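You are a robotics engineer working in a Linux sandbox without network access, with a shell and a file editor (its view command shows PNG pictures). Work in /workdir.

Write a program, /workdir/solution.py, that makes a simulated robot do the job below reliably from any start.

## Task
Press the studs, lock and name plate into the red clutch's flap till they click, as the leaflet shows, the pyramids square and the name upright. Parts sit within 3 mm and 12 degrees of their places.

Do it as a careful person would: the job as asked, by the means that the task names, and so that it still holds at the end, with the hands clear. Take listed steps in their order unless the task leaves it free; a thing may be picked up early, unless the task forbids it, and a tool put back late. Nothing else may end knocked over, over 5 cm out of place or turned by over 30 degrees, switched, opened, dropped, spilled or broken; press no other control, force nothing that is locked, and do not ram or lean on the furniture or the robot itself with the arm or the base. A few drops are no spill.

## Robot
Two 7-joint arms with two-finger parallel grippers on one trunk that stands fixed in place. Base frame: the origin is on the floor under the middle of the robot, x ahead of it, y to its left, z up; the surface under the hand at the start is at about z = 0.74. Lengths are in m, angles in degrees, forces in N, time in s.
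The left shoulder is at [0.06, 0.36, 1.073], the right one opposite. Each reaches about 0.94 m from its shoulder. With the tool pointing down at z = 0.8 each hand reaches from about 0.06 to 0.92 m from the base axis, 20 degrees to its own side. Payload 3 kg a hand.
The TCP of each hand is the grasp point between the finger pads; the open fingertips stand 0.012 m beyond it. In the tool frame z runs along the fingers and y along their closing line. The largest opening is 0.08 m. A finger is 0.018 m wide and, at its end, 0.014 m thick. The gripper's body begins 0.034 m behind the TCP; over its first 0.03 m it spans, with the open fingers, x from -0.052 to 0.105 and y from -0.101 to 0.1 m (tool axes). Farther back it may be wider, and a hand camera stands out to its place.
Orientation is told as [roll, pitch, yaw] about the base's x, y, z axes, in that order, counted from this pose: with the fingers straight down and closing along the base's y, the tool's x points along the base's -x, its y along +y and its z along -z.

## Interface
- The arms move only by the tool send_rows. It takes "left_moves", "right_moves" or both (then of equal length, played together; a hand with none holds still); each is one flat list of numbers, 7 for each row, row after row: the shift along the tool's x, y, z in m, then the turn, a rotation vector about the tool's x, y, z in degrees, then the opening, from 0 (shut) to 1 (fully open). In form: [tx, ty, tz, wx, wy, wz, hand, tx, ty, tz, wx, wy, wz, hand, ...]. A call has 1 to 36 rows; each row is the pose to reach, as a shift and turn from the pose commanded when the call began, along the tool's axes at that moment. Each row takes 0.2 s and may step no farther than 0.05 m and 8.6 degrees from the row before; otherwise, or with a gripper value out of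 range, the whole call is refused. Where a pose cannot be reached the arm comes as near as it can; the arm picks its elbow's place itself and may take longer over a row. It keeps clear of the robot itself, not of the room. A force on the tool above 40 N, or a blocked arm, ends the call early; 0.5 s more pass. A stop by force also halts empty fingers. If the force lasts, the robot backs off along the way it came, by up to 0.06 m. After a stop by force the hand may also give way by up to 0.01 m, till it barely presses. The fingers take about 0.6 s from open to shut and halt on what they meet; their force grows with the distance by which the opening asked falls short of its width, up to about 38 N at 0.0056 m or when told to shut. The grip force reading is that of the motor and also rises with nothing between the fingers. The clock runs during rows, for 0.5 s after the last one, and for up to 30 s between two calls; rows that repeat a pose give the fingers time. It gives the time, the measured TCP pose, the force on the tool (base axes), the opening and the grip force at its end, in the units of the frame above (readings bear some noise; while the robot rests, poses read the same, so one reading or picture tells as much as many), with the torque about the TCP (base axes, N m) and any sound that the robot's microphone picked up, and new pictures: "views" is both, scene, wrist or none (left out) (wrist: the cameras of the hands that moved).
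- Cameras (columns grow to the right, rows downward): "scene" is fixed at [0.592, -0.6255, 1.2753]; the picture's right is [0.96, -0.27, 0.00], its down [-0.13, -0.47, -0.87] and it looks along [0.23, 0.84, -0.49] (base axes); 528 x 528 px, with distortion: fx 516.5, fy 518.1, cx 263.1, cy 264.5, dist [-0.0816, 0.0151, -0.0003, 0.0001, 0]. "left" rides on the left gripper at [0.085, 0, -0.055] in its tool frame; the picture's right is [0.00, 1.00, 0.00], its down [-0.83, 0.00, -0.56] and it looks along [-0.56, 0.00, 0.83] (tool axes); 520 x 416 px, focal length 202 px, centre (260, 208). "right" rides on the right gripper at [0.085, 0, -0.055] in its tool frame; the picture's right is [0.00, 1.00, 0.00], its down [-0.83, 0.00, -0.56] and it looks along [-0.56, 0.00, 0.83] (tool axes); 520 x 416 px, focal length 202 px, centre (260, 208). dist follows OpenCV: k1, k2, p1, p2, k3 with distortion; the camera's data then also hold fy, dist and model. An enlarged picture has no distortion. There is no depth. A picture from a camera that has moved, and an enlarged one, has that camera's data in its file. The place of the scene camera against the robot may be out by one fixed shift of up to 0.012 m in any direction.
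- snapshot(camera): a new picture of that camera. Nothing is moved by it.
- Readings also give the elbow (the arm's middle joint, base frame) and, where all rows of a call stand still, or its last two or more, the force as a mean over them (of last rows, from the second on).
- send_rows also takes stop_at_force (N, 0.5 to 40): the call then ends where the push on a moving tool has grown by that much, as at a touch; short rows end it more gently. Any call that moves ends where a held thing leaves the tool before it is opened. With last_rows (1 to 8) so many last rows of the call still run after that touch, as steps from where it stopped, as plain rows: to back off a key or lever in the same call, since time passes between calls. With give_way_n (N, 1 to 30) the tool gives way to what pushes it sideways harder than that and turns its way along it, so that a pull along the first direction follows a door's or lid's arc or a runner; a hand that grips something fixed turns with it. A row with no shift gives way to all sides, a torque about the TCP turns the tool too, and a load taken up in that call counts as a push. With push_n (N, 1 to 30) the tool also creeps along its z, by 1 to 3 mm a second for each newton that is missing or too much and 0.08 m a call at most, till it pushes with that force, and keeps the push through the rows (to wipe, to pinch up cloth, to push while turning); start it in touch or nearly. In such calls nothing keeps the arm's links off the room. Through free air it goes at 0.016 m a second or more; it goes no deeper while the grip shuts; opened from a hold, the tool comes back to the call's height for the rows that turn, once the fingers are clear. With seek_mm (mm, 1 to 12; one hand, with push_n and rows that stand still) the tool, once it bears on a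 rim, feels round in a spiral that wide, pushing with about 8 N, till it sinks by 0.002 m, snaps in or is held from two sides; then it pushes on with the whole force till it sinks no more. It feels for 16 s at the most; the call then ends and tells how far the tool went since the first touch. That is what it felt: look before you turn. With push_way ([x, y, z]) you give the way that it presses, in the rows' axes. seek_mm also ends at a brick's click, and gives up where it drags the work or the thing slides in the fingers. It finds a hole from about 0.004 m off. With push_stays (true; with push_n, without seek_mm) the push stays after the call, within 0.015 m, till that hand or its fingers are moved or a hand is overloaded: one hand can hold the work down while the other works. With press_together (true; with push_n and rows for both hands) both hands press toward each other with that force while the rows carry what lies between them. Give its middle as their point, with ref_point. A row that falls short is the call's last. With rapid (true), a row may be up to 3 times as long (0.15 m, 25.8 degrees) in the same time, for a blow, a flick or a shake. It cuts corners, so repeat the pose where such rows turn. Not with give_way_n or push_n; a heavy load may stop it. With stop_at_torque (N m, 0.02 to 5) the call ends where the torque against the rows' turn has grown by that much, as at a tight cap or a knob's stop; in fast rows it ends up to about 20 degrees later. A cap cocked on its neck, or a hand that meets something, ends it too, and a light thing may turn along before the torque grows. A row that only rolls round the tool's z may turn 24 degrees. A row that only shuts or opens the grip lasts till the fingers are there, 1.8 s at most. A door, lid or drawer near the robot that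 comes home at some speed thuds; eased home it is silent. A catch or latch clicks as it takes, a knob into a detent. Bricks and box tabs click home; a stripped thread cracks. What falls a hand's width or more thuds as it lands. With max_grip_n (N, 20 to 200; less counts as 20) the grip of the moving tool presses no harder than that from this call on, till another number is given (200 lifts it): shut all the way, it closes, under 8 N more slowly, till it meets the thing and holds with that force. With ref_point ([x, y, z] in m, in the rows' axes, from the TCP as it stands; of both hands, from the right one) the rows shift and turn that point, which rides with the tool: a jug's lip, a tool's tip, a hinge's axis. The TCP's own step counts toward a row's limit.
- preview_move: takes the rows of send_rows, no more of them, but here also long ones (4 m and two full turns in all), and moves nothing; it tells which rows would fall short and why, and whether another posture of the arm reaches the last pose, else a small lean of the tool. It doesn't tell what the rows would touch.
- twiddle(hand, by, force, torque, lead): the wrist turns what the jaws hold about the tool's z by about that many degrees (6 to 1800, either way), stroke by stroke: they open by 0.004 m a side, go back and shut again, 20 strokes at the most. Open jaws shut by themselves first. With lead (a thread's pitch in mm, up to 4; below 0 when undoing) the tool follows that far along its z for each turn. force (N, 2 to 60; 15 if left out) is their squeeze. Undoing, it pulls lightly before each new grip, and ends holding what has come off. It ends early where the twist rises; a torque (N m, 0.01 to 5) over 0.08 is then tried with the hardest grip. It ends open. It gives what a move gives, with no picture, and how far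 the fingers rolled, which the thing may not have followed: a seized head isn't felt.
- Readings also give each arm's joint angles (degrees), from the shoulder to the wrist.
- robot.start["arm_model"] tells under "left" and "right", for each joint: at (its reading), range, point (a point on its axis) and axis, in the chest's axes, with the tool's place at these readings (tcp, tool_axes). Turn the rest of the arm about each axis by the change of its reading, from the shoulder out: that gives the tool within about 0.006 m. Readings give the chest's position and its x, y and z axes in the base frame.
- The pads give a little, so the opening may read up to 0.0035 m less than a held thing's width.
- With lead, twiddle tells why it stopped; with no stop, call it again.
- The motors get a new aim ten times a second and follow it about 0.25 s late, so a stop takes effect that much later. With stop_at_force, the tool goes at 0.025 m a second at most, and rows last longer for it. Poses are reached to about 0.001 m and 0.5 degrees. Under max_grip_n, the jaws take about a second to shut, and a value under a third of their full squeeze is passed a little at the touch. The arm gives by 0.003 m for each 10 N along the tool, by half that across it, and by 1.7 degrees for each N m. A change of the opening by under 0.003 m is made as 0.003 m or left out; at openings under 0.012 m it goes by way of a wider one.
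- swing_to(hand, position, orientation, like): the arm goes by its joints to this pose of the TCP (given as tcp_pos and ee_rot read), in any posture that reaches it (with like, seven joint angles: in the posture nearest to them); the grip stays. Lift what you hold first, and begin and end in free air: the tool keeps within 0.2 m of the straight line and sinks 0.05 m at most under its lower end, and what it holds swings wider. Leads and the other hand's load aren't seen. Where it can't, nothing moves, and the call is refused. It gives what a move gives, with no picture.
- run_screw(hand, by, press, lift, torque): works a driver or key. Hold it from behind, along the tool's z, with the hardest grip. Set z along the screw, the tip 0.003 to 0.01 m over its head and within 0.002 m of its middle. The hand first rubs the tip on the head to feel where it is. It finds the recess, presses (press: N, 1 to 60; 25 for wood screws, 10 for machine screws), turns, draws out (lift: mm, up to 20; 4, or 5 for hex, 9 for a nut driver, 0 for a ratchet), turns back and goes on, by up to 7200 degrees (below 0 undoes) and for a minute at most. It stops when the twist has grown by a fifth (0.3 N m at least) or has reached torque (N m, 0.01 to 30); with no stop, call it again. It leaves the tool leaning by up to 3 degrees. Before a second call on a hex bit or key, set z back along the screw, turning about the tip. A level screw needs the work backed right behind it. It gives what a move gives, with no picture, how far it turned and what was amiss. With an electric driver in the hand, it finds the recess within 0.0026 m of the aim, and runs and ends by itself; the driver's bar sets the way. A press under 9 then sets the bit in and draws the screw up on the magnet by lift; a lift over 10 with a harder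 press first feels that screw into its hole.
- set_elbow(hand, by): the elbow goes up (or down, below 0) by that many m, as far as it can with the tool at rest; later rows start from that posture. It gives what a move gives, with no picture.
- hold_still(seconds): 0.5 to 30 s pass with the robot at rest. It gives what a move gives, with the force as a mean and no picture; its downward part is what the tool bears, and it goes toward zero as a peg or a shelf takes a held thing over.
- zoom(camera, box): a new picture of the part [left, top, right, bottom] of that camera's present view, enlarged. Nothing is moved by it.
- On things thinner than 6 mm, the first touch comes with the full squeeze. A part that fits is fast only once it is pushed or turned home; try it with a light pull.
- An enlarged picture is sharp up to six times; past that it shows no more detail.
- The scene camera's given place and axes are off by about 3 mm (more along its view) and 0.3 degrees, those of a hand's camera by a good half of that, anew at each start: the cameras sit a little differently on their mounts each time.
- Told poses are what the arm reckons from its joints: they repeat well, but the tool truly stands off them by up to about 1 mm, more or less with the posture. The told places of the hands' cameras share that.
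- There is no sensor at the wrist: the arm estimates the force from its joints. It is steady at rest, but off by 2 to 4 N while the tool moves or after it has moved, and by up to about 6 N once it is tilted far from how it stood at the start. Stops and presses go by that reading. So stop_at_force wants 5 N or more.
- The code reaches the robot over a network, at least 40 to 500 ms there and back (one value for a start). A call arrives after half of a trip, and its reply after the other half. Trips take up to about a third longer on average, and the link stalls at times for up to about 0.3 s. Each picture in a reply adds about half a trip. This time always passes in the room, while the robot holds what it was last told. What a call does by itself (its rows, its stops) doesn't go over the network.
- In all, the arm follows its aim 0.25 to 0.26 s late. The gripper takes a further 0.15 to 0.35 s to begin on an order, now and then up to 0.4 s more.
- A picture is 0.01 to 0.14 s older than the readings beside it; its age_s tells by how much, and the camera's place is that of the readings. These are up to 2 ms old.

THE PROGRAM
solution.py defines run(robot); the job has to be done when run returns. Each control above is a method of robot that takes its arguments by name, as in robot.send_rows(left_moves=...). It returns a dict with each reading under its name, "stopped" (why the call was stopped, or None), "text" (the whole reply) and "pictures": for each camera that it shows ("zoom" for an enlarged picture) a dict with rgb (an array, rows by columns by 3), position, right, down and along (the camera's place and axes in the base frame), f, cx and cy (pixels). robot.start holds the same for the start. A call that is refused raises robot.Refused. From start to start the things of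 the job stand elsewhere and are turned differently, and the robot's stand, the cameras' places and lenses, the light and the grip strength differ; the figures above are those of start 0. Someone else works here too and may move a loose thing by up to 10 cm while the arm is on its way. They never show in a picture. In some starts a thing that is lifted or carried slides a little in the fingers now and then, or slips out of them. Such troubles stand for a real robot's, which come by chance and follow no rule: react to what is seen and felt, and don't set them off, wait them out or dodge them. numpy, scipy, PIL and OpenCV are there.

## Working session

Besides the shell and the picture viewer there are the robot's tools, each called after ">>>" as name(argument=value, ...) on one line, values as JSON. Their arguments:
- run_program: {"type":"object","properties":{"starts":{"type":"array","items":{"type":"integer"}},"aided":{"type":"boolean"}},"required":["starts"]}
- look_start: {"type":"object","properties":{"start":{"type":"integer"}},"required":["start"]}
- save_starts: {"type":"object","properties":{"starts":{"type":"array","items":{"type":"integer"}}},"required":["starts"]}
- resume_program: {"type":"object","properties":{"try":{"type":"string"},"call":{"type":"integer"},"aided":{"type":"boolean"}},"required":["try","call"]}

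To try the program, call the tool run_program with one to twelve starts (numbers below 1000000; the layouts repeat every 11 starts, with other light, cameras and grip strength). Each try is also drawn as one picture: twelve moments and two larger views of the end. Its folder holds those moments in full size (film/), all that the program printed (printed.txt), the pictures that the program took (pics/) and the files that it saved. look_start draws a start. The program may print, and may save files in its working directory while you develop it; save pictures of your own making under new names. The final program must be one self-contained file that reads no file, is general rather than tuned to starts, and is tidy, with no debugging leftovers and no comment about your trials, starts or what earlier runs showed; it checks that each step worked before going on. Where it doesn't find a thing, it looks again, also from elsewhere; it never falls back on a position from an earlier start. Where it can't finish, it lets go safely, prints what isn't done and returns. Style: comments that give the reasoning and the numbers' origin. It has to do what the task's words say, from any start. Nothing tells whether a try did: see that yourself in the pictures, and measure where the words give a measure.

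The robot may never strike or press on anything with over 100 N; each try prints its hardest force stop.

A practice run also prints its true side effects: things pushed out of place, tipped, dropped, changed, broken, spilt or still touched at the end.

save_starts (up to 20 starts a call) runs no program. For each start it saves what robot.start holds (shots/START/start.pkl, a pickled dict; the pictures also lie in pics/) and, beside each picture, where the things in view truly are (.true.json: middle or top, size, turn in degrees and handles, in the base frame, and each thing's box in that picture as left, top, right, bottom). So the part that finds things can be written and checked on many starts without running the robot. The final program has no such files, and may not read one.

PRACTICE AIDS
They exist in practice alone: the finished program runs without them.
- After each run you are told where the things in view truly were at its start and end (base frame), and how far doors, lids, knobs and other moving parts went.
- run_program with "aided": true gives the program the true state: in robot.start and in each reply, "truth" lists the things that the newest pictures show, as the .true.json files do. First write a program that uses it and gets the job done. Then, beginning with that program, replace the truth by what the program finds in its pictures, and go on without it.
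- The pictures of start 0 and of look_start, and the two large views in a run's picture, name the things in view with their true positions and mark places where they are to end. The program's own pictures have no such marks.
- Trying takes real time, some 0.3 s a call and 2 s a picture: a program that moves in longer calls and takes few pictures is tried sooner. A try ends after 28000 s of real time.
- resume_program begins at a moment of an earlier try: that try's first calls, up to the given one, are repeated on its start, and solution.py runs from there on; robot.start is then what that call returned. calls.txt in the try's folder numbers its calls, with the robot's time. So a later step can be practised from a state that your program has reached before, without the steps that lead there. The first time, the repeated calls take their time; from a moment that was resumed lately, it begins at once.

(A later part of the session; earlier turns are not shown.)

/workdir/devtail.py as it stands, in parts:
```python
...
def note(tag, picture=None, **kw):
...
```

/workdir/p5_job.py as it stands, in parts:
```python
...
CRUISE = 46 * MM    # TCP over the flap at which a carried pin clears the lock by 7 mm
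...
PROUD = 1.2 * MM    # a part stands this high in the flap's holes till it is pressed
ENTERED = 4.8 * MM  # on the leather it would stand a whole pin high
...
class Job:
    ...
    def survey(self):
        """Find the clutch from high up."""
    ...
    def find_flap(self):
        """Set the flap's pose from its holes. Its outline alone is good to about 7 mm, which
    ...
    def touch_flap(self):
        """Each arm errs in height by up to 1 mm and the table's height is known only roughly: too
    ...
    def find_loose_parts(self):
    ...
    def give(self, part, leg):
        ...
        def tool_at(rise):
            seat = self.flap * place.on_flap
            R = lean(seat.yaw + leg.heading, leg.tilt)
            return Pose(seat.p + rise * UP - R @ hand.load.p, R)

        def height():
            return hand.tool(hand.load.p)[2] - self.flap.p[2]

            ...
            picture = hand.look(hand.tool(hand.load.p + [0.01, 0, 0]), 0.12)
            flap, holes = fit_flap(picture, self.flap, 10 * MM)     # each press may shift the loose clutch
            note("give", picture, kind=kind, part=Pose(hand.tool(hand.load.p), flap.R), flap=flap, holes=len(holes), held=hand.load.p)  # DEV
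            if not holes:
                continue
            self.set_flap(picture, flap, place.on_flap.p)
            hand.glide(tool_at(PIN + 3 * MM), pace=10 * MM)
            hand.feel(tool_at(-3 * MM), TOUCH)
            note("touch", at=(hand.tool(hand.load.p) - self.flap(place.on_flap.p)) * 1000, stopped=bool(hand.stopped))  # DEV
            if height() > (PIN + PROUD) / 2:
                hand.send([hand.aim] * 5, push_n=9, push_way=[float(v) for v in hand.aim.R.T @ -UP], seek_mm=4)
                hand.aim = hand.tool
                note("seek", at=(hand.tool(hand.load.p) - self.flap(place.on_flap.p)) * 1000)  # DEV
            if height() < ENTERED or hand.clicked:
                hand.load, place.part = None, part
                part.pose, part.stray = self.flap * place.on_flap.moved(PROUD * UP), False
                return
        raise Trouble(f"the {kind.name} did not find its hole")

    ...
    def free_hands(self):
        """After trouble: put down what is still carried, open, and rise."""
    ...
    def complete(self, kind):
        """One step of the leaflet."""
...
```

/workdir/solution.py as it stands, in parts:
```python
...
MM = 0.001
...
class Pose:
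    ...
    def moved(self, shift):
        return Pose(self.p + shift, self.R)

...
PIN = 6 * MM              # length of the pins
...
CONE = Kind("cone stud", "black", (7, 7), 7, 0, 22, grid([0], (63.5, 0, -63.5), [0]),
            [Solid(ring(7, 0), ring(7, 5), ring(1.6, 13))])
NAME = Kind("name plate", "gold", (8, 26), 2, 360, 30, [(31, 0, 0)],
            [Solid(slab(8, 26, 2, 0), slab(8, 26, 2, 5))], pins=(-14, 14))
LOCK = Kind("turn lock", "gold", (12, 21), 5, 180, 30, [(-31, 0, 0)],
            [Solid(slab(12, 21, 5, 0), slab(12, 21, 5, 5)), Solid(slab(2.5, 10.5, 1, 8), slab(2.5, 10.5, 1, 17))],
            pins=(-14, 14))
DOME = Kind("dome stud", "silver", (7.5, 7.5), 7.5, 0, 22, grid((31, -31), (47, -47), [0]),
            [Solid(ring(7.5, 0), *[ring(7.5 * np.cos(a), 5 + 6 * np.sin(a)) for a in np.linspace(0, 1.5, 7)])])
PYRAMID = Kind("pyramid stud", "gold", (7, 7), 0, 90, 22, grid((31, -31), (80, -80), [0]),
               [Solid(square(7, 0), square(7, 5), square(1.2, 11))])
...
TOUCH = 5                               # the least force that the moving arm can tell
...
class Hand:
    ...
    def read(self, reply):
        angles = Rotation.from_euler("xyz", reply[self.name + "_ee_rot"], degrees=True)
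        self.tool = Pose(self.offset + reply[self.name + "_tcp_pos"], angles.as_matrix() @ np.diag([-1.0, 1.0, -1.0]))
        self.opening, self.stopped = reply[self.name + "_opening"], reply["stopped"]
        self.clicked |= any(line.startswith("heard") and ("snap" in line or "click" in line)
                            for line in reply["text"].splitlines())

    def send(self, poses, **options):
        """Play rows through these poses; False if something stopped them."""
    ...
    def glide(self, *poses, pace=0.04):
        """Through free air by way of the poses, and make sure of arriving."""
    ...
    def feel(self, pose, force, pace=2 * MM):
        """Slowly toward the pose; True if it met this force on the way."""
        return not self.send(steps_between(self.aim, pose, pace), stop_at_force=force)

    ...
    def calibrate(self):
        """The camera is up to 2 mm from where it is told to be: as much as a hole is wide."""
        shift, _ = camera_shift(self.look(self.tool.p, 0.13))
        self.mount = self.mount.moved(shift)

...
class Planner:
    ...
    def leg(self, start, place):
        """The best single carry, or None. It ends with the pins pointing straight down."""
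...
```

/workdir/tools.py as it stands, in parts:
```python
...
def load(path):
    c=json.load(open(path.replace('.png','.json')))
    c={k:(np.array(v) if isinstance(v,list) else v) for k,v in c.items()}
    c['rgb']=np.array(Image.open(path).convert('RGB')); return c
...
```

```bash
cd /workdir && cut -c1-270 runs/023_start0/log.txt | sed -n 23,46p; grep -B5 -A8 "186.9" runs/023_start[23]/log.txt | cut -c20-290
```

```text
[62] 132.8 LEG kind=name plate hand=right out=14.66 grip=[ 0.6  0.  16.1] off=23.0 play=8.0 tilt=23.0 give=0 to=[-31.   0.] cost=7.84
[65] 140.2 take kind=name plate part=[ 851.  -152.7  764.2]/-0.1 was=[ 851.5 -153.3  764.2]/-0.0 fit=2.71 TRUE-part=[-0.  -0.3 -0.2] yaw -90.0 tilt 0
[68] 145.8 gripped kind=name plate part=[ 851.  -152.7  764.2]/-0.1 opening=50.8 width=52.0 TRUE-part=[-0.  -0.3 -0.2] yaw -90.0 tilt 0
[71] 151.7 give kind=name plate part=[761.1 121.  819.9]/0.0 flap=[794.6 121.6 790.2]/0.0 holes=4 held=[-7.1  0.  14.3] TRUE-part=[-0.1 -0.   0.1] yaw -90.0 tilt 0 TRUE-flap=[ 0.4  0.4 -0.2] yaw -90.0
[73] 156.2 touch at=[0.1 0.2 4.3] stopped=True
   [74] 174.0 ['the right tool went since the first touch: [-0.0042, 0.0011, -0.0005]']
[74] 174.0 seek at=[-3.9  1.6 -0.3]
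[77] 179.8 LEG kind=name plate hand=left out=18.72 grip=[ 1.4  0.  15.9] off=20.0 play=4.5 tilt=20.0 give=0 to=[31.  0.] cost=6.4
[80] 187.7 take kind=name plate part=[760.8 122.7 791.9]/1.3 was=[763.9 121.6 791.9]/0.0 fit=2.22 TRUE-part=[-0.8  0.3 -0.9] yaw -89.0 tilt 0
[84] 194.8 gripped kind=name plate part=[760.8 122.7 791.9]/1.3 opening=50.5 width=52.0 TRUE-part=[-0.8  0.3 -0.9] yaw -89.0 tilt 0
[87] 199.3 give kind=name plate part=[823.8 122.4 820.4]/0.2 flap=[791.6 122.3 791. ]/0.2 holes=7 held=[-7.   0.  14.4] TRUE-part=[-0.8  0.6 -1.4] yaw -91.0 tilt 0 TRUE-flap=[ 0.4  0.7 -1. ] yaw -90.0
[89] 203.9 touch at=[ 0.2 -0.3  2.7] stopped=True
[90] 207.4 press moved=[ 0.6 -0.1 -4.2] click=True F=[2.1, -1.1, 4.1],[0.1, 1.1, -0.3]
[92] 210.9 LEG kind=turn lock hand=right out=20.5 grip=[ 0.6  0.  16.1] off=23.0 play=8.0 tilt=23.0 give=0 to=[-31.   0.] cost=7.97
[95] 219.0 take kind=turn lock part=[851.2 -66.5 764.2]/-0.3 was=[851.4 -67.4 764.2]/-0.2 fit=3.04 TRUE-part=[-0.2 -0.5 -0.2] yaw -90.0 tilt 0
[98] 224.5 gripped kind=turn lock part=[851.2 -66.5 764.2]/-0.3 opening=40.8 width=42.0 TRUE-part=[-0.2 -0.5 -0.2] yaw -90.0 tilt 0
[101] 229.9 give kind=turn lock part=[754.1 122.3 820.5]/-0.1 flap=[791.8 122.6 791.1]/-0.1 holes=4 held=[-7.7  0.  15. ] TRUE-part=[-0.1 -0.3 -0.5] yaw -89.0 tilt 0 TRUE-flap=[ 0.2  0.4 -1.1] yaw -90.0
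[103] 235.1 touch at=[ 0.3 -0.   1.6] stopped=True
[104] 238.1 press moved=[ 0.5  0.2 -3.7] click=True F=[-0.7, 0.3, 0.0],[0.8, 0.1, 0.6]
[106] 241.2 LEG kind=dome stud hand=left out=2.34 grip=[ 2.  -1.2 15.9] off=20.0 play=8.0 tilt=20.0 give=40 to=[-31.  47.] cost=7.83
[109] 251.4 take kind=dome stud part=[770.8 -90.3 764.2]/0.0 was=[771.2 -90.4 764.2]/0.0 fit=0.6 TRUE-part=[ 0.2  0.3 -0.2] yaw -90.0 tilt 0
[112] 256.1 gripped kind=dome stud part=[770.8 -90.3 764.2]/0.0 opening=13.5 width=15.0 TRUE-part=[ 0.2  0.3 -0.2] yaw -90.0 tilt 1
[115] 261.9 give kind=dome stud part=[760.  168.9 821.9]/0.3 flap=[791.7 122.8 791.4]/0.3 holes=3 held=[-7.4 -0.  14.6] TRUE-part=[-0.   0.1  0.1] yaw -20.0 tilt 1 TRUE-flap=[ 0.3  0.2 -1.4] yaw -90.0
[117] 266.8 touch at=[ 0.4 -0.5  0.8] stopped=True
.txt-[91] 165.6 LEG kind=dome stud hand=right out=-0.27 grip=[ 2.3  0.4 15.9] off=20.0 play=8.0 tilt=20.0 give=-40 to=[-31. -47.] cost=8.33
.txt-[93] 169.2 take kind=dome stud part=[ 771.3 -240.   765. ]/0.0 was=[ 769.9 -238.3  765. ]/0.0 fit=0.59 TRUE-part=[-0.3 -0.  -1. ] yaw -90.0 tilt 0
.txt-[96] 172.8 gripped kind=dome stud part=[ 771.3 -240.   765. ]/0.0 opening=13.3 width=15.0 TRUE-part=[-0.3  1.  -1. ] yaw -91.0 tilt 0
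.txt-[99] 177.5 give kind=dome stud part=[761.  -73.5 821.6]/-0.1 flap=[793.2 -27.7 791.5]/-0.1 holes=3 held=[-7.4  0.  13.9] TRUE-part=[ 0.   0.5 -0.6] yaw -141.0 tilt 0 TRUE-flap=[ 0.8 -0.3 -1.5] yaw -90.0
.txt-[101] 180.8 touch at=[-0.  -0.4  3.8] stopped=True
.txt:   [102] 186.9 ['the right tool went since the first touch: [-0.0022, -0.0013, 0.0002]', 'stopped in row 5 (right hand): it sank and bears again, or is held from two sides; the commanded pose is now the measured one']
.txt:[102] 186.9 seek at=[-1.6 -1.2  1.3]
.txt-[103] 189.3 press moved=[ 0.4  0.1 -2.3] click=True F=[-0.8, 1.0, 0.4],[-0.2, 1.2, -0.3]
.txt-[105] 192.4 LEG kind=dome stud hand=right out=0.99 grip=[ 1.6  0.1 16.1] off=23.0 play=8.0 tilt=23.0 give=55 to=[ 31. -47.] cost=7.72
.txt-[107] 195.8 take kind=dome stud part=[ 771.  -285.7  765. ]/0.0 was=[ 770.  -285.5  765. ]/0.0 fit=0.63 TRUE-part=[ 0.  -0.3 -1. ] yaw -90.0 tilt 0
.txt-[110] 199.5 gripped kind=dome stud part=[ 771.  -285.7  765. ]/0.0 opening=13.3 width=15.0 TRUE-part=[ 0.  -0.3 -0. ] yaw -90.0 tilt 1
.txt-[113] 204.3 give kind=dome stud part=[823.  -75.7 821.6]/-0.1 flap=[792.3 -27.8 791.5]/-0.1 holes=1 held=[-7.2 -0.  14.4] TRUE-part=[ 0.  -0.3 -0.6] yaw -40.0 tilt 0 TRUE-flap=[ 0.7 -0.2 -1.5] yaw -90.0
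.txt-[115] 208.5 touch at=[-0.1 -0.1  1.1] stopped=True
.txt-[116] 210.9 press moved=[ 0.4 -0.4 -2.3] click=True F=[-0.1, -0.6, -0.3],[0.6, -2.1, 0.0]
.txt-[118] 213.5 LEG kind=dome stud hand=right out=-1.68 grip=[ 2.3  0.6 15.9] off=20.0 play=8.0 tilt=20.0 give=40 to=[-31.  47.] cost=6.08
```

```bash
cd /workdir && python3 - <<'EOF'
s=open('p5_job.py').read()
s=s.replace('''            note("touch", at=(hand.tool(hand.load.p) - self.flap(place.on_flap.p)) * 1000, stopped=bool(hand.stopped))  # DEV
            if height() > (PIN + PROUD) / 2:
''','''            note("touch", at=(hand.tool(hand.load.p) - self.flap(place.on_flap.p)) * 1000, stopped=bool(hand.stopped))  # DEV
            if height() > 2.5 * PROUD:      # a pin that only rubs in its hole goes on at a second touch
                hand.feel(tool_at(-3 * MM), TOUCH)
                note("touch2", at=(hand.tool(hand.load.p) - self.flap(place.on_flap.p)) * 1000, stopped=bool(hand.stopped))  # DEV
            if height() > ENTERED:
''')
open('p5_job.py','w').write(s)
EOF
cat > exp10.py <<'EOF'


# practice only: let go of each part once, somewhere on its way, to exercise the recovery
import os, re
NUMBER = int(re.findall(r"start(\d+)", os.getcwd())[-1])
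RNG = np.random.default_rng(NUMBER)
ONLY = [[CONE], [NAME, LOCK], [DOME], [PYRAMID]][NUMBER % 4]
_give, _lay = Job.give, Job.lay_down


def give(self, part, leg):
    hand = leg.hand
    if not getattr(part, "born", False) and part in FIRST:
        FIRST.remove(part)
        top = Pose(np.r_[hand.aim.p[:2], self.flap.p[2] + CRUISE], hand.aim.R)
        f = RNG.choice([0, 0.03, 0.1, 0.3, 0.6, 0.9])
        goal = self.flap(leg.place.on_flap.p + [0, 0, CRUISE])
        hand.glide(top)
        if f:
            hand.glide(top.moved(f * (goal - top.p) + [*RNG.normal(size=2) * 0.003, 0]))
        note("DROP", kind=part.kind, f=float(f), at=hand.tool.p * 1000)
        hand.gap = hand.opening + 0.008
        hand.send([hand.aim])
        hand.gap = 0
        hand.send([hand.aim])
    return _give(self, part, leg)


def work(self):
    self.survey()
    for hand in self.hands:
        hand.calibrate()
    self.find_flap(); self.touch_flap(); self.find_loose_parts()
    FIRST[:] = list(self.parts)
    for kind in ONLY:
        try:
            self.complete(kind)
        except Trouble as t:
            print("FAILED", t)
            self.free_hands()


FIRST = []
SPARE_TRIES = 24
Job.give, Job.work = give, work
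EOF
cat p[1-9]_*.py devtail.py exp10.py > solution.py; python3 -m py_compile solution.py
```

```text
(no output)
```

>>> run_program(starts=[0,1,2,3,4,5,6,7], aided=true)

```text
start 0: the program ran to its end; ended at 1107 s after 480 calls; force stops 0; side effects: none; picture: runs/024_start0/film.png
truly, at the start (base frame, m): pyramid stud middle [0.771, 0.426, 0.767], turned -90.0 degrees; pyramid stud middle [0.771, 0.38, 0.767], turned -90.0 degrees; pyramid stud middle [0.771, 0.334, 0.767], turned -90.0 degrees; pyramid stud middle [0.771, 0.288, 0.767], turned -90.0 degrees; dome stud middle [0.771, -0.044, 0.767], turned -90.0 degrees; dome stud middle [0.771, -0.09, 0.767], turned -90.0 degrees; dome stud middle [0.771, -0.136, 0.767], turned -90.0 degrees; dome stud middle [0.771, -0.182, 0.767], turned -90.0 degrees; cone stud middle [0.851, 0.393, 0.768], turned -90.0 degrees; cone stud middle [0.851, 0.347, 0.768], turned -90.0 degrees; cone stud middle [0.851, 0.301, 0.768], turned -90.0 degrees; turn lock middle [0.851, -0.067, 0.77], turned -90.0 degrees; name plate middle [0.851, -0.153, 0.764], turned -90.0 degrees; box clutch middle [0.786, 0.122, 0.771], turned -90.0 degrees; clutch board middle [0.826, 0.122, 0.752], turned -90.0 degrees
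truly, at the end (base frame, m): pyramid stud middle [0.771, 0.426, 0.767], turned -90.0 degrees; pyramid stud middle [0.771, 0.38, 0.767], turned -90.0 degrees; pyramid stud middle [0.771, 0.334, 0.767], turned -90.0 degrees; pyramid stud middle [0.771, 0.288, 0.767], turned -90.0 degrees; dome stud middle [0.771, -0.044, 0.767], turned -90.0 degrees; dome stud middle [0.771, -0.09, 0.767], turned -90.0 degrees; dome stud middle [0.771, -0.136, 0.767], turned -90.0 degrees; dome stud middle [0.771, -0.182, 0.767], turned -90.0 degrees; cone stud middle [0.794, 0.186, 0.794], turned 30.0 degrees; cone stud middle [0.794, 0.123, 0.794], turned -91.0 degrees; cone stud middle [0.794, 0.059, 0.794], turned -116.0 degrees; turn lock middle [0.851, -0.067, 0.77], turned -90.0 degrees; name plate middle [0.851, -0.153, 0.764], turned -90.0 degrees
truly, parts that move: parcel scale switch turns from -7 (shut) to 7 (open) degrees: -7 at the start, -7 to -7 on the way, -7 at the end
Trying again, as the part slipped out of the left hand.
Trying again, as the part slipped out of the left hand.
Trying again, as the part slipped out of the left hand.
Trying again, as the part slipped out of the left hand.
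Trying again, as the part slipped out of the left hand.
Trying again, as the part slipped out of the left hand.
Not done: 1 x name plate, 1 x turn lock, 4 x dome stud, 4 x pyramid stud.

start 1: the program ran to its end; ended at 198 s after 134 calls; force stops 0; side effects: none; picture: runs/024_start1/film.png
truly, at the start (base frame, m): pyramid stud middle [0.771, 0.426, 0.767], turned -90.0 degrees; pyramid stud middle [0.771, 0.38, 0.767], turned -90.0 degrees; pyramid stud middle [0.771, 0.334, 0.767], turned -90.0 degrees; pyramid stud middle [0.771, 0.288, 0.767], turned -90.0 degrees; dome stud middle [0.771, -0.044, 0.767], turned -90.0 degrees; dome stud middle [0.771, -0.09, 0.767], turned -90.0 degrees; dome stud middle [0.771, -0.136, 0.767], turned -90.0 degrees; dome stud middle [0.771, -0.182, 0.767], turned -90.0 degrees; cone stud middle [0.851, 0.393, 0.768], turned -90.0 degrees; cone stud middle [0.851, 0.347, 0.768], turned -90.0 degrees; cone stud middle [0.851, 0.301, 0.768], turned -90.0 degrees; turn lock middle [0.851, -0.067, 0.77], turned -90.0 degrees; name plate middle [0.851, -0.153, 0.764], turned -90.0 degrees; box clutch middle [0.786, 0.122, 0.771], turned -90.0 degrees
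truly, at the end (base frame, m): pyramid stud middle [0.771, 0.426, 0.767], turned -90.0 degrees; pyramid stud middle [0.771, 0.38, 0.767], turned -90.0 degrees; pyramid stud middle [0.771, 0.334, 0.767], turned -90.0 degrees; pyramid stud middle [0.771, 0.288, 0.767], turned -90.0 degrees; dome stud middle [0.771, -0.09, 0.767], turned -90.0 degrees; dome stud middle [0.771, -0.136, 0.767], turned -90.0 degrees; dome stud middle [0.771, -0.182, 0.767], turned -90.0 degrees; cone stud middle [0.851, 0.393, 0.768], turned -90.0 degrees; cone stud middle [0.851, 0.347, 0.768], turned -90.0 degrees; cone stud middle [0.851, 0.301, 0.768], turned -90.0 degrees; turn lock middle [0.822, -0.009, 0.763], turned -90.0 degrees; name plate middle [0.838, -0.125, 0.757], turned -90.0 degrees
truly, parts that move: parcel scale switch turns from -7 (shut) to 7 (open) degrees: -7 at the start, -7 to -7 on the way, -7 at the end
Trying again, as the part slipped out of the right hand.
A name plate is nowhere to be seen.
FAILED not every name plate has clicked home
Trying again, as the part slipped out of the right hand.
Trying again, as the fingers can't get at the turn lock.
Trying again, as the fingers can't get at the turn lock.
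Trying again, as the fingers can't get at the turn lock.
Trying again, as the fingers can't get at the turn lock.
Trying again, as the fingers can't get at the turn lock.
Trying again, as the fingers can't get at the turn lock.
Trying again, as the fingers can't get at the turn lock.
Trying again, as the fingers can't get at the turn lock.
Trying again, as the fingers can't get at the turn lock.
Trying again, as the fingers can't get at the turn lock.
Trying again, as the fingers can't get at the turn lock.
Trying again, as the fingers can't get at the turn lock.
Trying again, as the fingers can't get at the turn lock.
Trying again, as the fingers can't get at the turn lock.
Trying again, as the fingers can't get at the turn lock.
Trying again, as the fingers can't get at the turn lock.
Trying again, as the fingers can't get at the turn lock.
Trying again, as the fingers can't get at the turn lock.
Trying again, as the fingers can't get at the turn lock.
Trying again, as the fingers can't get at the turn lock.
Trying again, as the fingers can't get at the turn lock.
Trying again, as the fingers can't get at the turn lock.
Trying again, as the fingers can't get at the turn lock.
Trying again, as the fingers can't get at the turn lock.
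FAILED not every turn lock has clicked home
Not done: 3 x cone stud, 1 x name plate, 1 x turn lock, 4 x dome stud, 4 x pyramid stud.

start 2: the program ran to its end; ended at 586 s after 320 calls; force stops 0; side effects: none; picture: runs/024_start2/film.png
truly, at the start (base frame, m): pyramid stud middle [0.771, 0.326, 0.767], turned -90.0 degrees; pyramid stud middle [0.771, 0.28, 0.767], turned -90.0 degrees; pyramid stud middle [0.771, 0.234, 0.767], turned -90.0 degrees; pyramid stud middle [0.771, 0.188, 0.767], turned -90.0 degrees; dome stud middle [0.771, -0.144, 0.767], turned -90.0 degrees; dome stud middle [0.771, -0.19, 0.767], turned -90.0 degrees; dome stud middle [0.771, -0.236, 0.767], turned -90.0 degrees; dome stud middle [0.771, -0.282, 0.767], turned -90.0 degrees; cone stud middle [0.851, 0.293, 0.768], turned -90.0 degrees; cone stud middle [0.851, 0.247, 0.768], turned -90.0 degrees; cone stud middle [0.851, 0.201, 0.768], turned -90.0 degrees; turn lock middle [0.851, -0.167, 0.77], turned -90.0 degrees; name plate middle [0.851, -0.253, 0.764], turned -90.0 degrees
truly, at the end (base frame, m): pyramid stud middle [0.771, 0.326, 0.767], turned -90.0 degrees; pyramid stud middle [0.771, 0.28, 0.767], turned -90.0 degrees; pyramid stud middle [0.771, 0.234, 0.767], turned -90.0 degrees; pyramid stud middle [0.771, 0.188, 0.767], turned -90.0 degrees; dome stud middle [0.771, -0.144, 0.767], turned -90.0 degrees; dome stud middle [0.825, -0.025, 0.795], turned -142.0 degrees; dome stud middle [0.763, -0.025, 0.793], turned -69.0 degrees; dome stud middle [0.832, 0.07, 0.797], turned -146.0 degrees; cone stud middle [0.851, 0.293, 0.768], turned -90.0 degrees; cone stud middle [0.851, 0.247, 0.768], turned -90.0 degrees; cone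 stud middle [0.851, 0.201, 0.768], turned -90.0 degrees; turn lock middle [0.851, -0.167, 0.77], turned -90.0 degrees; name plate middle [0.851, -0.253, 0.764], turned -90.0 degrees
Trying again, as the part slipped out of the right hand.
Trying again, as the part slipped out of the right hand.
Trying again, as the part slipped out of the right hand.
Trying again, as the fingers did not close on the dome stud.
FAILED not every dome stud has clicked home
Not done: 3 x cone stud, 1 x name plate, 1 x turn lock, 3 x dome stud, 4 x pyramid stud.

start 3: the program ran to its end; ended at 483 s after 263 calls; force stops 0; side effects: none; picture: runs/024_start3/film.png
truly, at the start (base frame, m): pyramid stud middle [0.771, 0.276, 0.767], turned -90.0 degrees; pyramid stud middle [0.771, 0.23, 0.767], turned -90.0 degrees; pyramid stud middle [0.771, 0.184, 0.767], turned -90.0 degrees; pyramid stud middle [0.771, 0.138, 0.767], turned -90.0 degrees; dome stud middle [0.771, -0.194, 0.767], turned -90.0 degrees; dome stud middle [0.771, -0.24, 0.767], turned -90.0 degrees; dome stud middle [0.771, -0.286, 0.767], turned -90.0 degrees; dome stud middle [0.771, -0.332, 0.767], turned -90.0 degrees; cone stud middle [0.851, 0.243, 0.768], turned -90.0 degrees; cone stud middle [0.851, 0.197, 0.768], turned -90.0 degrees; cone stud middle [0.851, 0.151, 0.768], turned -90.0 degrees; turn lock middle [0.851, -0.217, 0.77], turned -90.0 degrees; name plate middle [0.851, -0.303, 0.764], turned -90.0 degrees; box clutch middle [0.786, -0.028, 0.771], turned -90.0 degrees
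truly, at the end (base frame, m): pyramid stud middle [0.763, 0.052, 0.793], turned 91.0 degrees; pyramid stud middle [0.763, -0.108, 0.793], turned -179.0 degrees; pyramid stud middle [0.825, 0.052, 0.793], turned -90.0 degrees; dome stud middle [0.771, -0.194, 0.767], turned -90.0 degrees; dome stud middle [0.771, -0.24, 0.767], turned -90.0 degrees; dome stud middle [0.771, -0.286, 0.767], turned -90.0 degrees; dome stud middle [0.771, -0.332, 0.767], turned -90.0 degrees; cone stud middle [0.851, 0.243, 0.768], turned -90.0 degrees; cone stud middle [0.851, 0.197, 0.768], turned -90.0 degrees; cone stud middle [0.851, 0.151, 0.768], turned -90.0 degrees; name plate middle [0.851, -0.303, 0.764], turned -90.0 degrees
truly, parts that move: parcel scale switch turns from -7 (shut) to 7 (open) degrees: -7 at the start, -7 to -7 on the way, -7 at the end
Trying again, as the part slipped out of the left hand.
Trying again, as the part slipped out of the left hand.
Trying again, as the part slipped out of the left hand.
Trying again, as the part slipped out of the left hand.
Not done: 3 x cone stud, 1 x name plate, 1 x turn lock, 4 x dome stud.

start 4: the program ran to its end; ended at 278 s after 164 calls; force stops 0; side effects: none; picture: runs/024_start4/film.png
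truly, at the start (base frame, m): pyramid stud middle [0.771, 0.276, 0.767], turned -90.0 degrees; pyramid stud middle [0.771, 0.23, 0.767], turned -90.0 degrees; pyramid stud middle [0.771, 0.184, 0.767], turned -90.0 degrees; pyramid stud middle [0.771, 0.138, 0.767], turned -90.0 degrees; dome stud middle [0.771, -0.194, 0.767], turned -90.0 degrees; dome stud middle [0.771, -0.24, 0.767], turned -90.0 degrees; dome stud middle [0.771, -0.286, 0.767], turned -90.0 degrees; dome stud middle [0.771, -0.332, 0.767], turned -90.0 degrees; cone stud middle [0.851, 0.243, 0.768], turned -90.0 degrees; cone stud middle [0.851, 0.197, 0.768], turned -90.0 degrees; cone stud middle [0.851, 0.151, 0.768], turned -90.0 degrees; turn lock middle [0.851, -0.217, 0.77], turned -90.0 degrees; name plate middle [0.851, -0.303, 0.764], turned -90.0 degrees; box clutch middle [0.786, -0.028, 0.771], turned -90.0 degrees; clutch board middle [0.826, -0.028, 0.752], turned -90.0 degrees
truly, at the end (base frame, m): pyramid stud middle [0.771, 0.23, 0.767], turned -90.0 degrees; pyramid stud middle [0.771, 0.184, 0.767], turned -90.0 degrees; pyramid stud middle [0.771, 0.138, 0.767], turned -90.0 degrees; dome stud middle [0.771, -0.194, 0.767], turned -90.0 degrees; dome stud middle [0.771, -0.24, 0.767], turned -90.0 degrees; dome stud middle [0.771, -0.286, 0.767], turned -90.0 degrees; dome stud middle [0.771, -0.332, 0.767], turned -90.0 degrees; cone stud middle [0.793, -0.092, 0.794], turned -147.0 degrees; cone stud middle [0.793, -0.028, 0.794], turned -109.0 degrees; cone stud middle [0.793, 0.035, 0.794], turned -90.0 degrees
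truly, parts that move: parcel scale switch turns from -7 (shut) to 7 (open) degrees: -7 at the start, -7 to -7 on the way, -7 at the end
Trying again, as the part slipped out of the left hand.
Trying again, as the part slipped out of the left hand.
Trying again, as the part slipped out of the left hand.
Not done: 1 x name plate, 1 x turn lock, 4 x dome stud, 4 x pyramid stud.

start 5: the program ran to its end; ended at 442 s after 206 calls; force stops 0; side effects: none; picture: runs/024_start5/film.png
truly, at the start (base frame, m): pyramid stud middle [0.771, 0.326, 0.767], turned -90.0 degrees; pyramid stud middle [0.771, 0.28, 0.767], turned -90.0 degrees; pyramid stud middle [0.771, 0.234, 0.767], turned -90.0 degrees; pyramid stud middle [0.771, 0.188, 0.767], turned -90.0 degrees; dome stud middle [0.771, -0.144, 0.767], turned -90.0 degrees; dome stud middle [0.771, -0.19, 0.767], turned -90.0 degrees; dome stud middle [0.771, -0.236, 0.767], turned -90.0 degrees; dome stud middle [0.771, -0.282, 0.767], turned -90.0 degrees; cone stud middle [0.851, 0.293, 0.768], turned -90.0 degrees; cone stud middle [0.851, 0.247, 0.768], turned -90.0 degrees; cone stud middle [0.851, 0.201, 0.768], turned -90.0 degrees; turn lock middle [0.851, -0.167, 0.77], turned -90.0 degrees; name plate middle [0.851, -0.253, 0.764], turned -90.0 degrees; box clutch middle [0.786, 0.022, 0.771], turned -90.0 degrees
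truly, at the end (base frame, m): pyramid stud middle [0.771, 0.326, 0.767], turned -90.0 degrees; pyramid stud middle [0.771, 0.28, 0.767], turned -90.0 degrees; pyramid stud middle [0.771, 0.234, 0.767], turned -90.0 degrees; pyramid stud middle [0.771, 0.188, 0.767], turned -90.0 degrees; dome stud middle [0.771, -0.144, 0.767], turned -90.0 degrees; dome stud middle [0.771, -0.19, 0.767], turned -90.0 degrees; dome stud middle [0.771, -0.236, 0.767], turned -90.0 degrees; dome stud middle [0.771, -0.282, 0.767], turned -90.0 degrees; cone stud middle [0.851, 0.293, 0.768], turned -90.0 degrees; cone stud middle [0.851, 0.247, 0.768], turned -90.0 degrees; cone stud middle [0.851, 0.201, 0.768], turned -90.0 degrees; turn lock middle [0.763, 0.022, 0.796], turned -91.0 degrees; name plate middle [0.825, 0.022, 0.79], turned -90.0 degrees; parcel scale switch middle [0.75, -0.704, 0.945], turned to -7.0 degrees (shut -7.0, open 7.0)
truly, parts that move: parcel scale switch turns from -7 (shut) to 7 (open) degrees: -7 at the start, -7 to -7 on the way, -7 at the end
Trying again, as the part slipped out of the right hand.
Trying again, as the fingers did not close on the name plate.
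Trying again, as the part slipped out of the right hand.
Not done: 3 x cone stud, 4 x dome stud, 4 x pyramid stud.

start 6: the program ran to its end; ended at 454 s after 227 calls; force stops 0; side effects: none; picture: runs/024_start6/film.png
truly, at the start (base frame, m): pyramid stud middle [0.771, 0.426, 0.767], turned -90.0 degrees; pyramid stud middle [0.771, 0.38, 0.767], turned -90.0 degrees; pyramid stud middle [0.771, 0.334, 0.767], turned -90.0 degrees; pyramid stud middle [0.771, 0.288, 0.767], turned -90.0 degrees; dome stud middle [0.771, -0.044, 0.767], turned -90.0 degrees; dome stud middle [0.771, -0.09, 0.767], turned -90.0 degrees; dome stud middle [0.771, -0.136, 0.767], turned -90.0 degrees; dome stud middle [0.771, -0.182, 0.767], turned -90.0 degrees; cone stud middle [0.851, 0.393, 0.768], turned -90.0 degrees; cone stud middle [0.851, 0.347, 0.768], turned -90.0 degrees; cone stud middle [0.851, 0.301, 0.768], turned -90.0 degrees; turn lock middle [0.851, -0.067, 0.77], turned -90.0 degrees; name plate middle [0.851, -0.153, 0.764], turned -90.0 degrees
truly, at the end (base frame, m): pyramid stud middle [0.771, 0.426, 0.767], turned -90.0 degrees; dome stud middle [0.763, 0.075, 0.793], turned -83.0 degrees; dome stud middle [0.825, 0.169, 0.793], turned -118.0 degrees; dome stud middle [0.818, 0.014, 0.761], turned -29.0 degrees; dome stud middle [0.771, -0.182, 0.767], turned -90.0 degrees; turn lock middle [0.851, -0.067, 0.77], turned -90.0 degrees; name plate middle [0.851, -0.153, 0.764], turned -90.0 degrees
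truly, parts that move: parcel scale switch turns from -7 (shut) to 7 (open) degrees: -7 at the start, -7 to -7 on the way, -7 at the end
Trying again, as the part slipped out of the left hand.
Trying again, as the part slipped out of the left hand.
Trying again, as the part slipped out of the left hand.
Trying again, as the part slipped out of the left hand.
Trying again, as the fingers can't get at the dome stud.
Trying again, as the fingers did not close on the dome stud.
Trying again, as the fingers can't get at the dome stud.
Trying again, as the fingers can't get at the dome stud.
Trying again, as the fingers can't get at the dome stud.
Trying again, as the fingers can't get at the dome stud.
Trying again, as the fingers can't get at the dome stud.
Trying again, as the fingers can't get at the dome stud.
Trying again, as the fingers can't get at the dome stud.
Trying again, as the fingers can't get at the dome stud.
Trying again, as the fingers can't get at the dome stud.
Trying again, as the fingers can't get at the dome stud.
Trying again, as the fingers can't get at the dome stud.
Trying again, as the fingers can't get at the dome stud.
Trying again, as the fingers can't get at the dome stud.
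Trying again, as the fingers can't get at the dome stud.
Trying again, as the fingers can't get at the dome stud.
Trying again, as the fingers can't get at the dome stud.
Trying again, as the fingers can't get at the dome stud.
Trying again, as the fingers can't get at the dome stud.
Trying again, as the fingers can't get at the dome stud.
Trying again, as the fingers can't get at the dome stud.
FAILED not every dome stud has clicked home
Not done: 3 x cone stud, 1 x name plate, 1 x turn lock, 2 x dome stud, 4 x pyramid stud.

start 7: the program ran to its end; ended at 361 s after 218 calls; force stops 0; side effects: none; picture: runs/024_start7/film.png
truly, at the start (base frame, m): pyramid stud middle [0.771, 0.326, 0.767], turned -90.0 degrees; pyramid stud middle [0.771, 0.28, 0.767], turned -90.0 degrees; pyramid stud middle [0.771, 0.234, 0.767], turned -90.0 degrees; pyramid stud middle [0.771, 0.188, 0.767], turned -90.0 degrees; dome stud middle [0.771, -0.144, 0.767], turned -90.0 degrees; dome stud middle [0.771, -0.19, 0.767], turned -90.0 degrees; dome stud middle [0.771, -0.236, 0.767], turned -90.0 degrees; dome stud middle [0.771, -0.282, 0.767], turned -90.0 degrees; cone stud middle [0.851, 0.293, 0.768], turned -90.0 degrees; cone stud middle [0.851, 0.247, 0.768], turned -90.0 degrees; cone stud middle [0.851, 0.201, 0.768], turned -90.0 degrees; turn lock middle [0.851, -0.167, 0.77], turned -90.0 degrees; name plate middle [0.851, -0.253, 0.764], turned -90.0 degrees; box clutch middle [0.786, 0.022, 0.771], turned -90.0 degrees
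truly, at the end (base frame, m): pyramid stud middle [0.763, -0.058, 0.793], turned -90.0 degrees; pyramid stud middle [0.825, -0.058, 0.793], turned -90.0 degrees; pyramid stud middle [0.763, 0.102, 0.793], turned -90.0 degrees; pyramid stud middle [0.825, 0.102, 0.793], turned -90.0 degrees; dome stud middle [0.771, -0.144, 0.767], turned -90.0 degrees; dome stud middle [0.771, -0.19, 0.767], turned -90.0 degrees; dome stud middle [0.771, -0.236, 0.767], turned -90.0 degrees; dome stud middle [0.771, -0.282, 0.767], turned -90.0 degrees; cone stud middle [0.851, 0.293, 0.768], turned -90.0 degrees; cone stud middle [0.851, 0.247, 0.768], turned -90.0 degrees; cone stud middle [0.851, 0.201, 0.768], turned -90.0 degrees; turn lock middle [0.851, -0.167, 0.77], turned -90.0 degrees; name plate middle [0.851, -0.253, 0.764], turned -90.0 degrees
truly, parts that move: parcel scale switch turns from -7 (shut) to 7 (open) degrees: -7 at the start, -7 to -7 on the way, -7 at the end
Trying again, as the part slipped out of the left hand.
Trying again, as the part slipped out of the left hand.
Trying again, as the part slipped out of the left hand.
Trying again, as the part slipped out of the left hand.
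Not done: 3 x cone stud, 1 x name plate, 1 x turn lock, 4 x dome stud.
```

```bash
cd /workdir && ls && wc -l p[1-9]_*.py && ls -d */ | head -50
```

```text
__pycache__
all.pkl
base.py
build.sh
cal0.py
cal1.py
cal2.py
devtail.py
exp1.py
exp10.py
exp2.py
exp3.py
exp4.py
exp5.py
exp6.py
exp7.py
exp8.py
exp9.py
mont.py
old
p1_kit.py
p2_vision.py
p3_arm.py
p4_plan.py
p5_job.py
pics
runs
shots
solution.py
st1.py
start0
stray.py
t1.py
t10.py
t11.py
t2.py
t3.py
t4.py
t5.py
t6.py
t7.py
t8.py
t9.py
tools.py
v
  234 p1_kit.py
  385 p2_vision.py
  138 p3_arm.py
  148 p4_plan.py
  391 p5_job.py
 1296 total
__pycache__/
old/
pics/
runs/
shots/
start0/
v/
```

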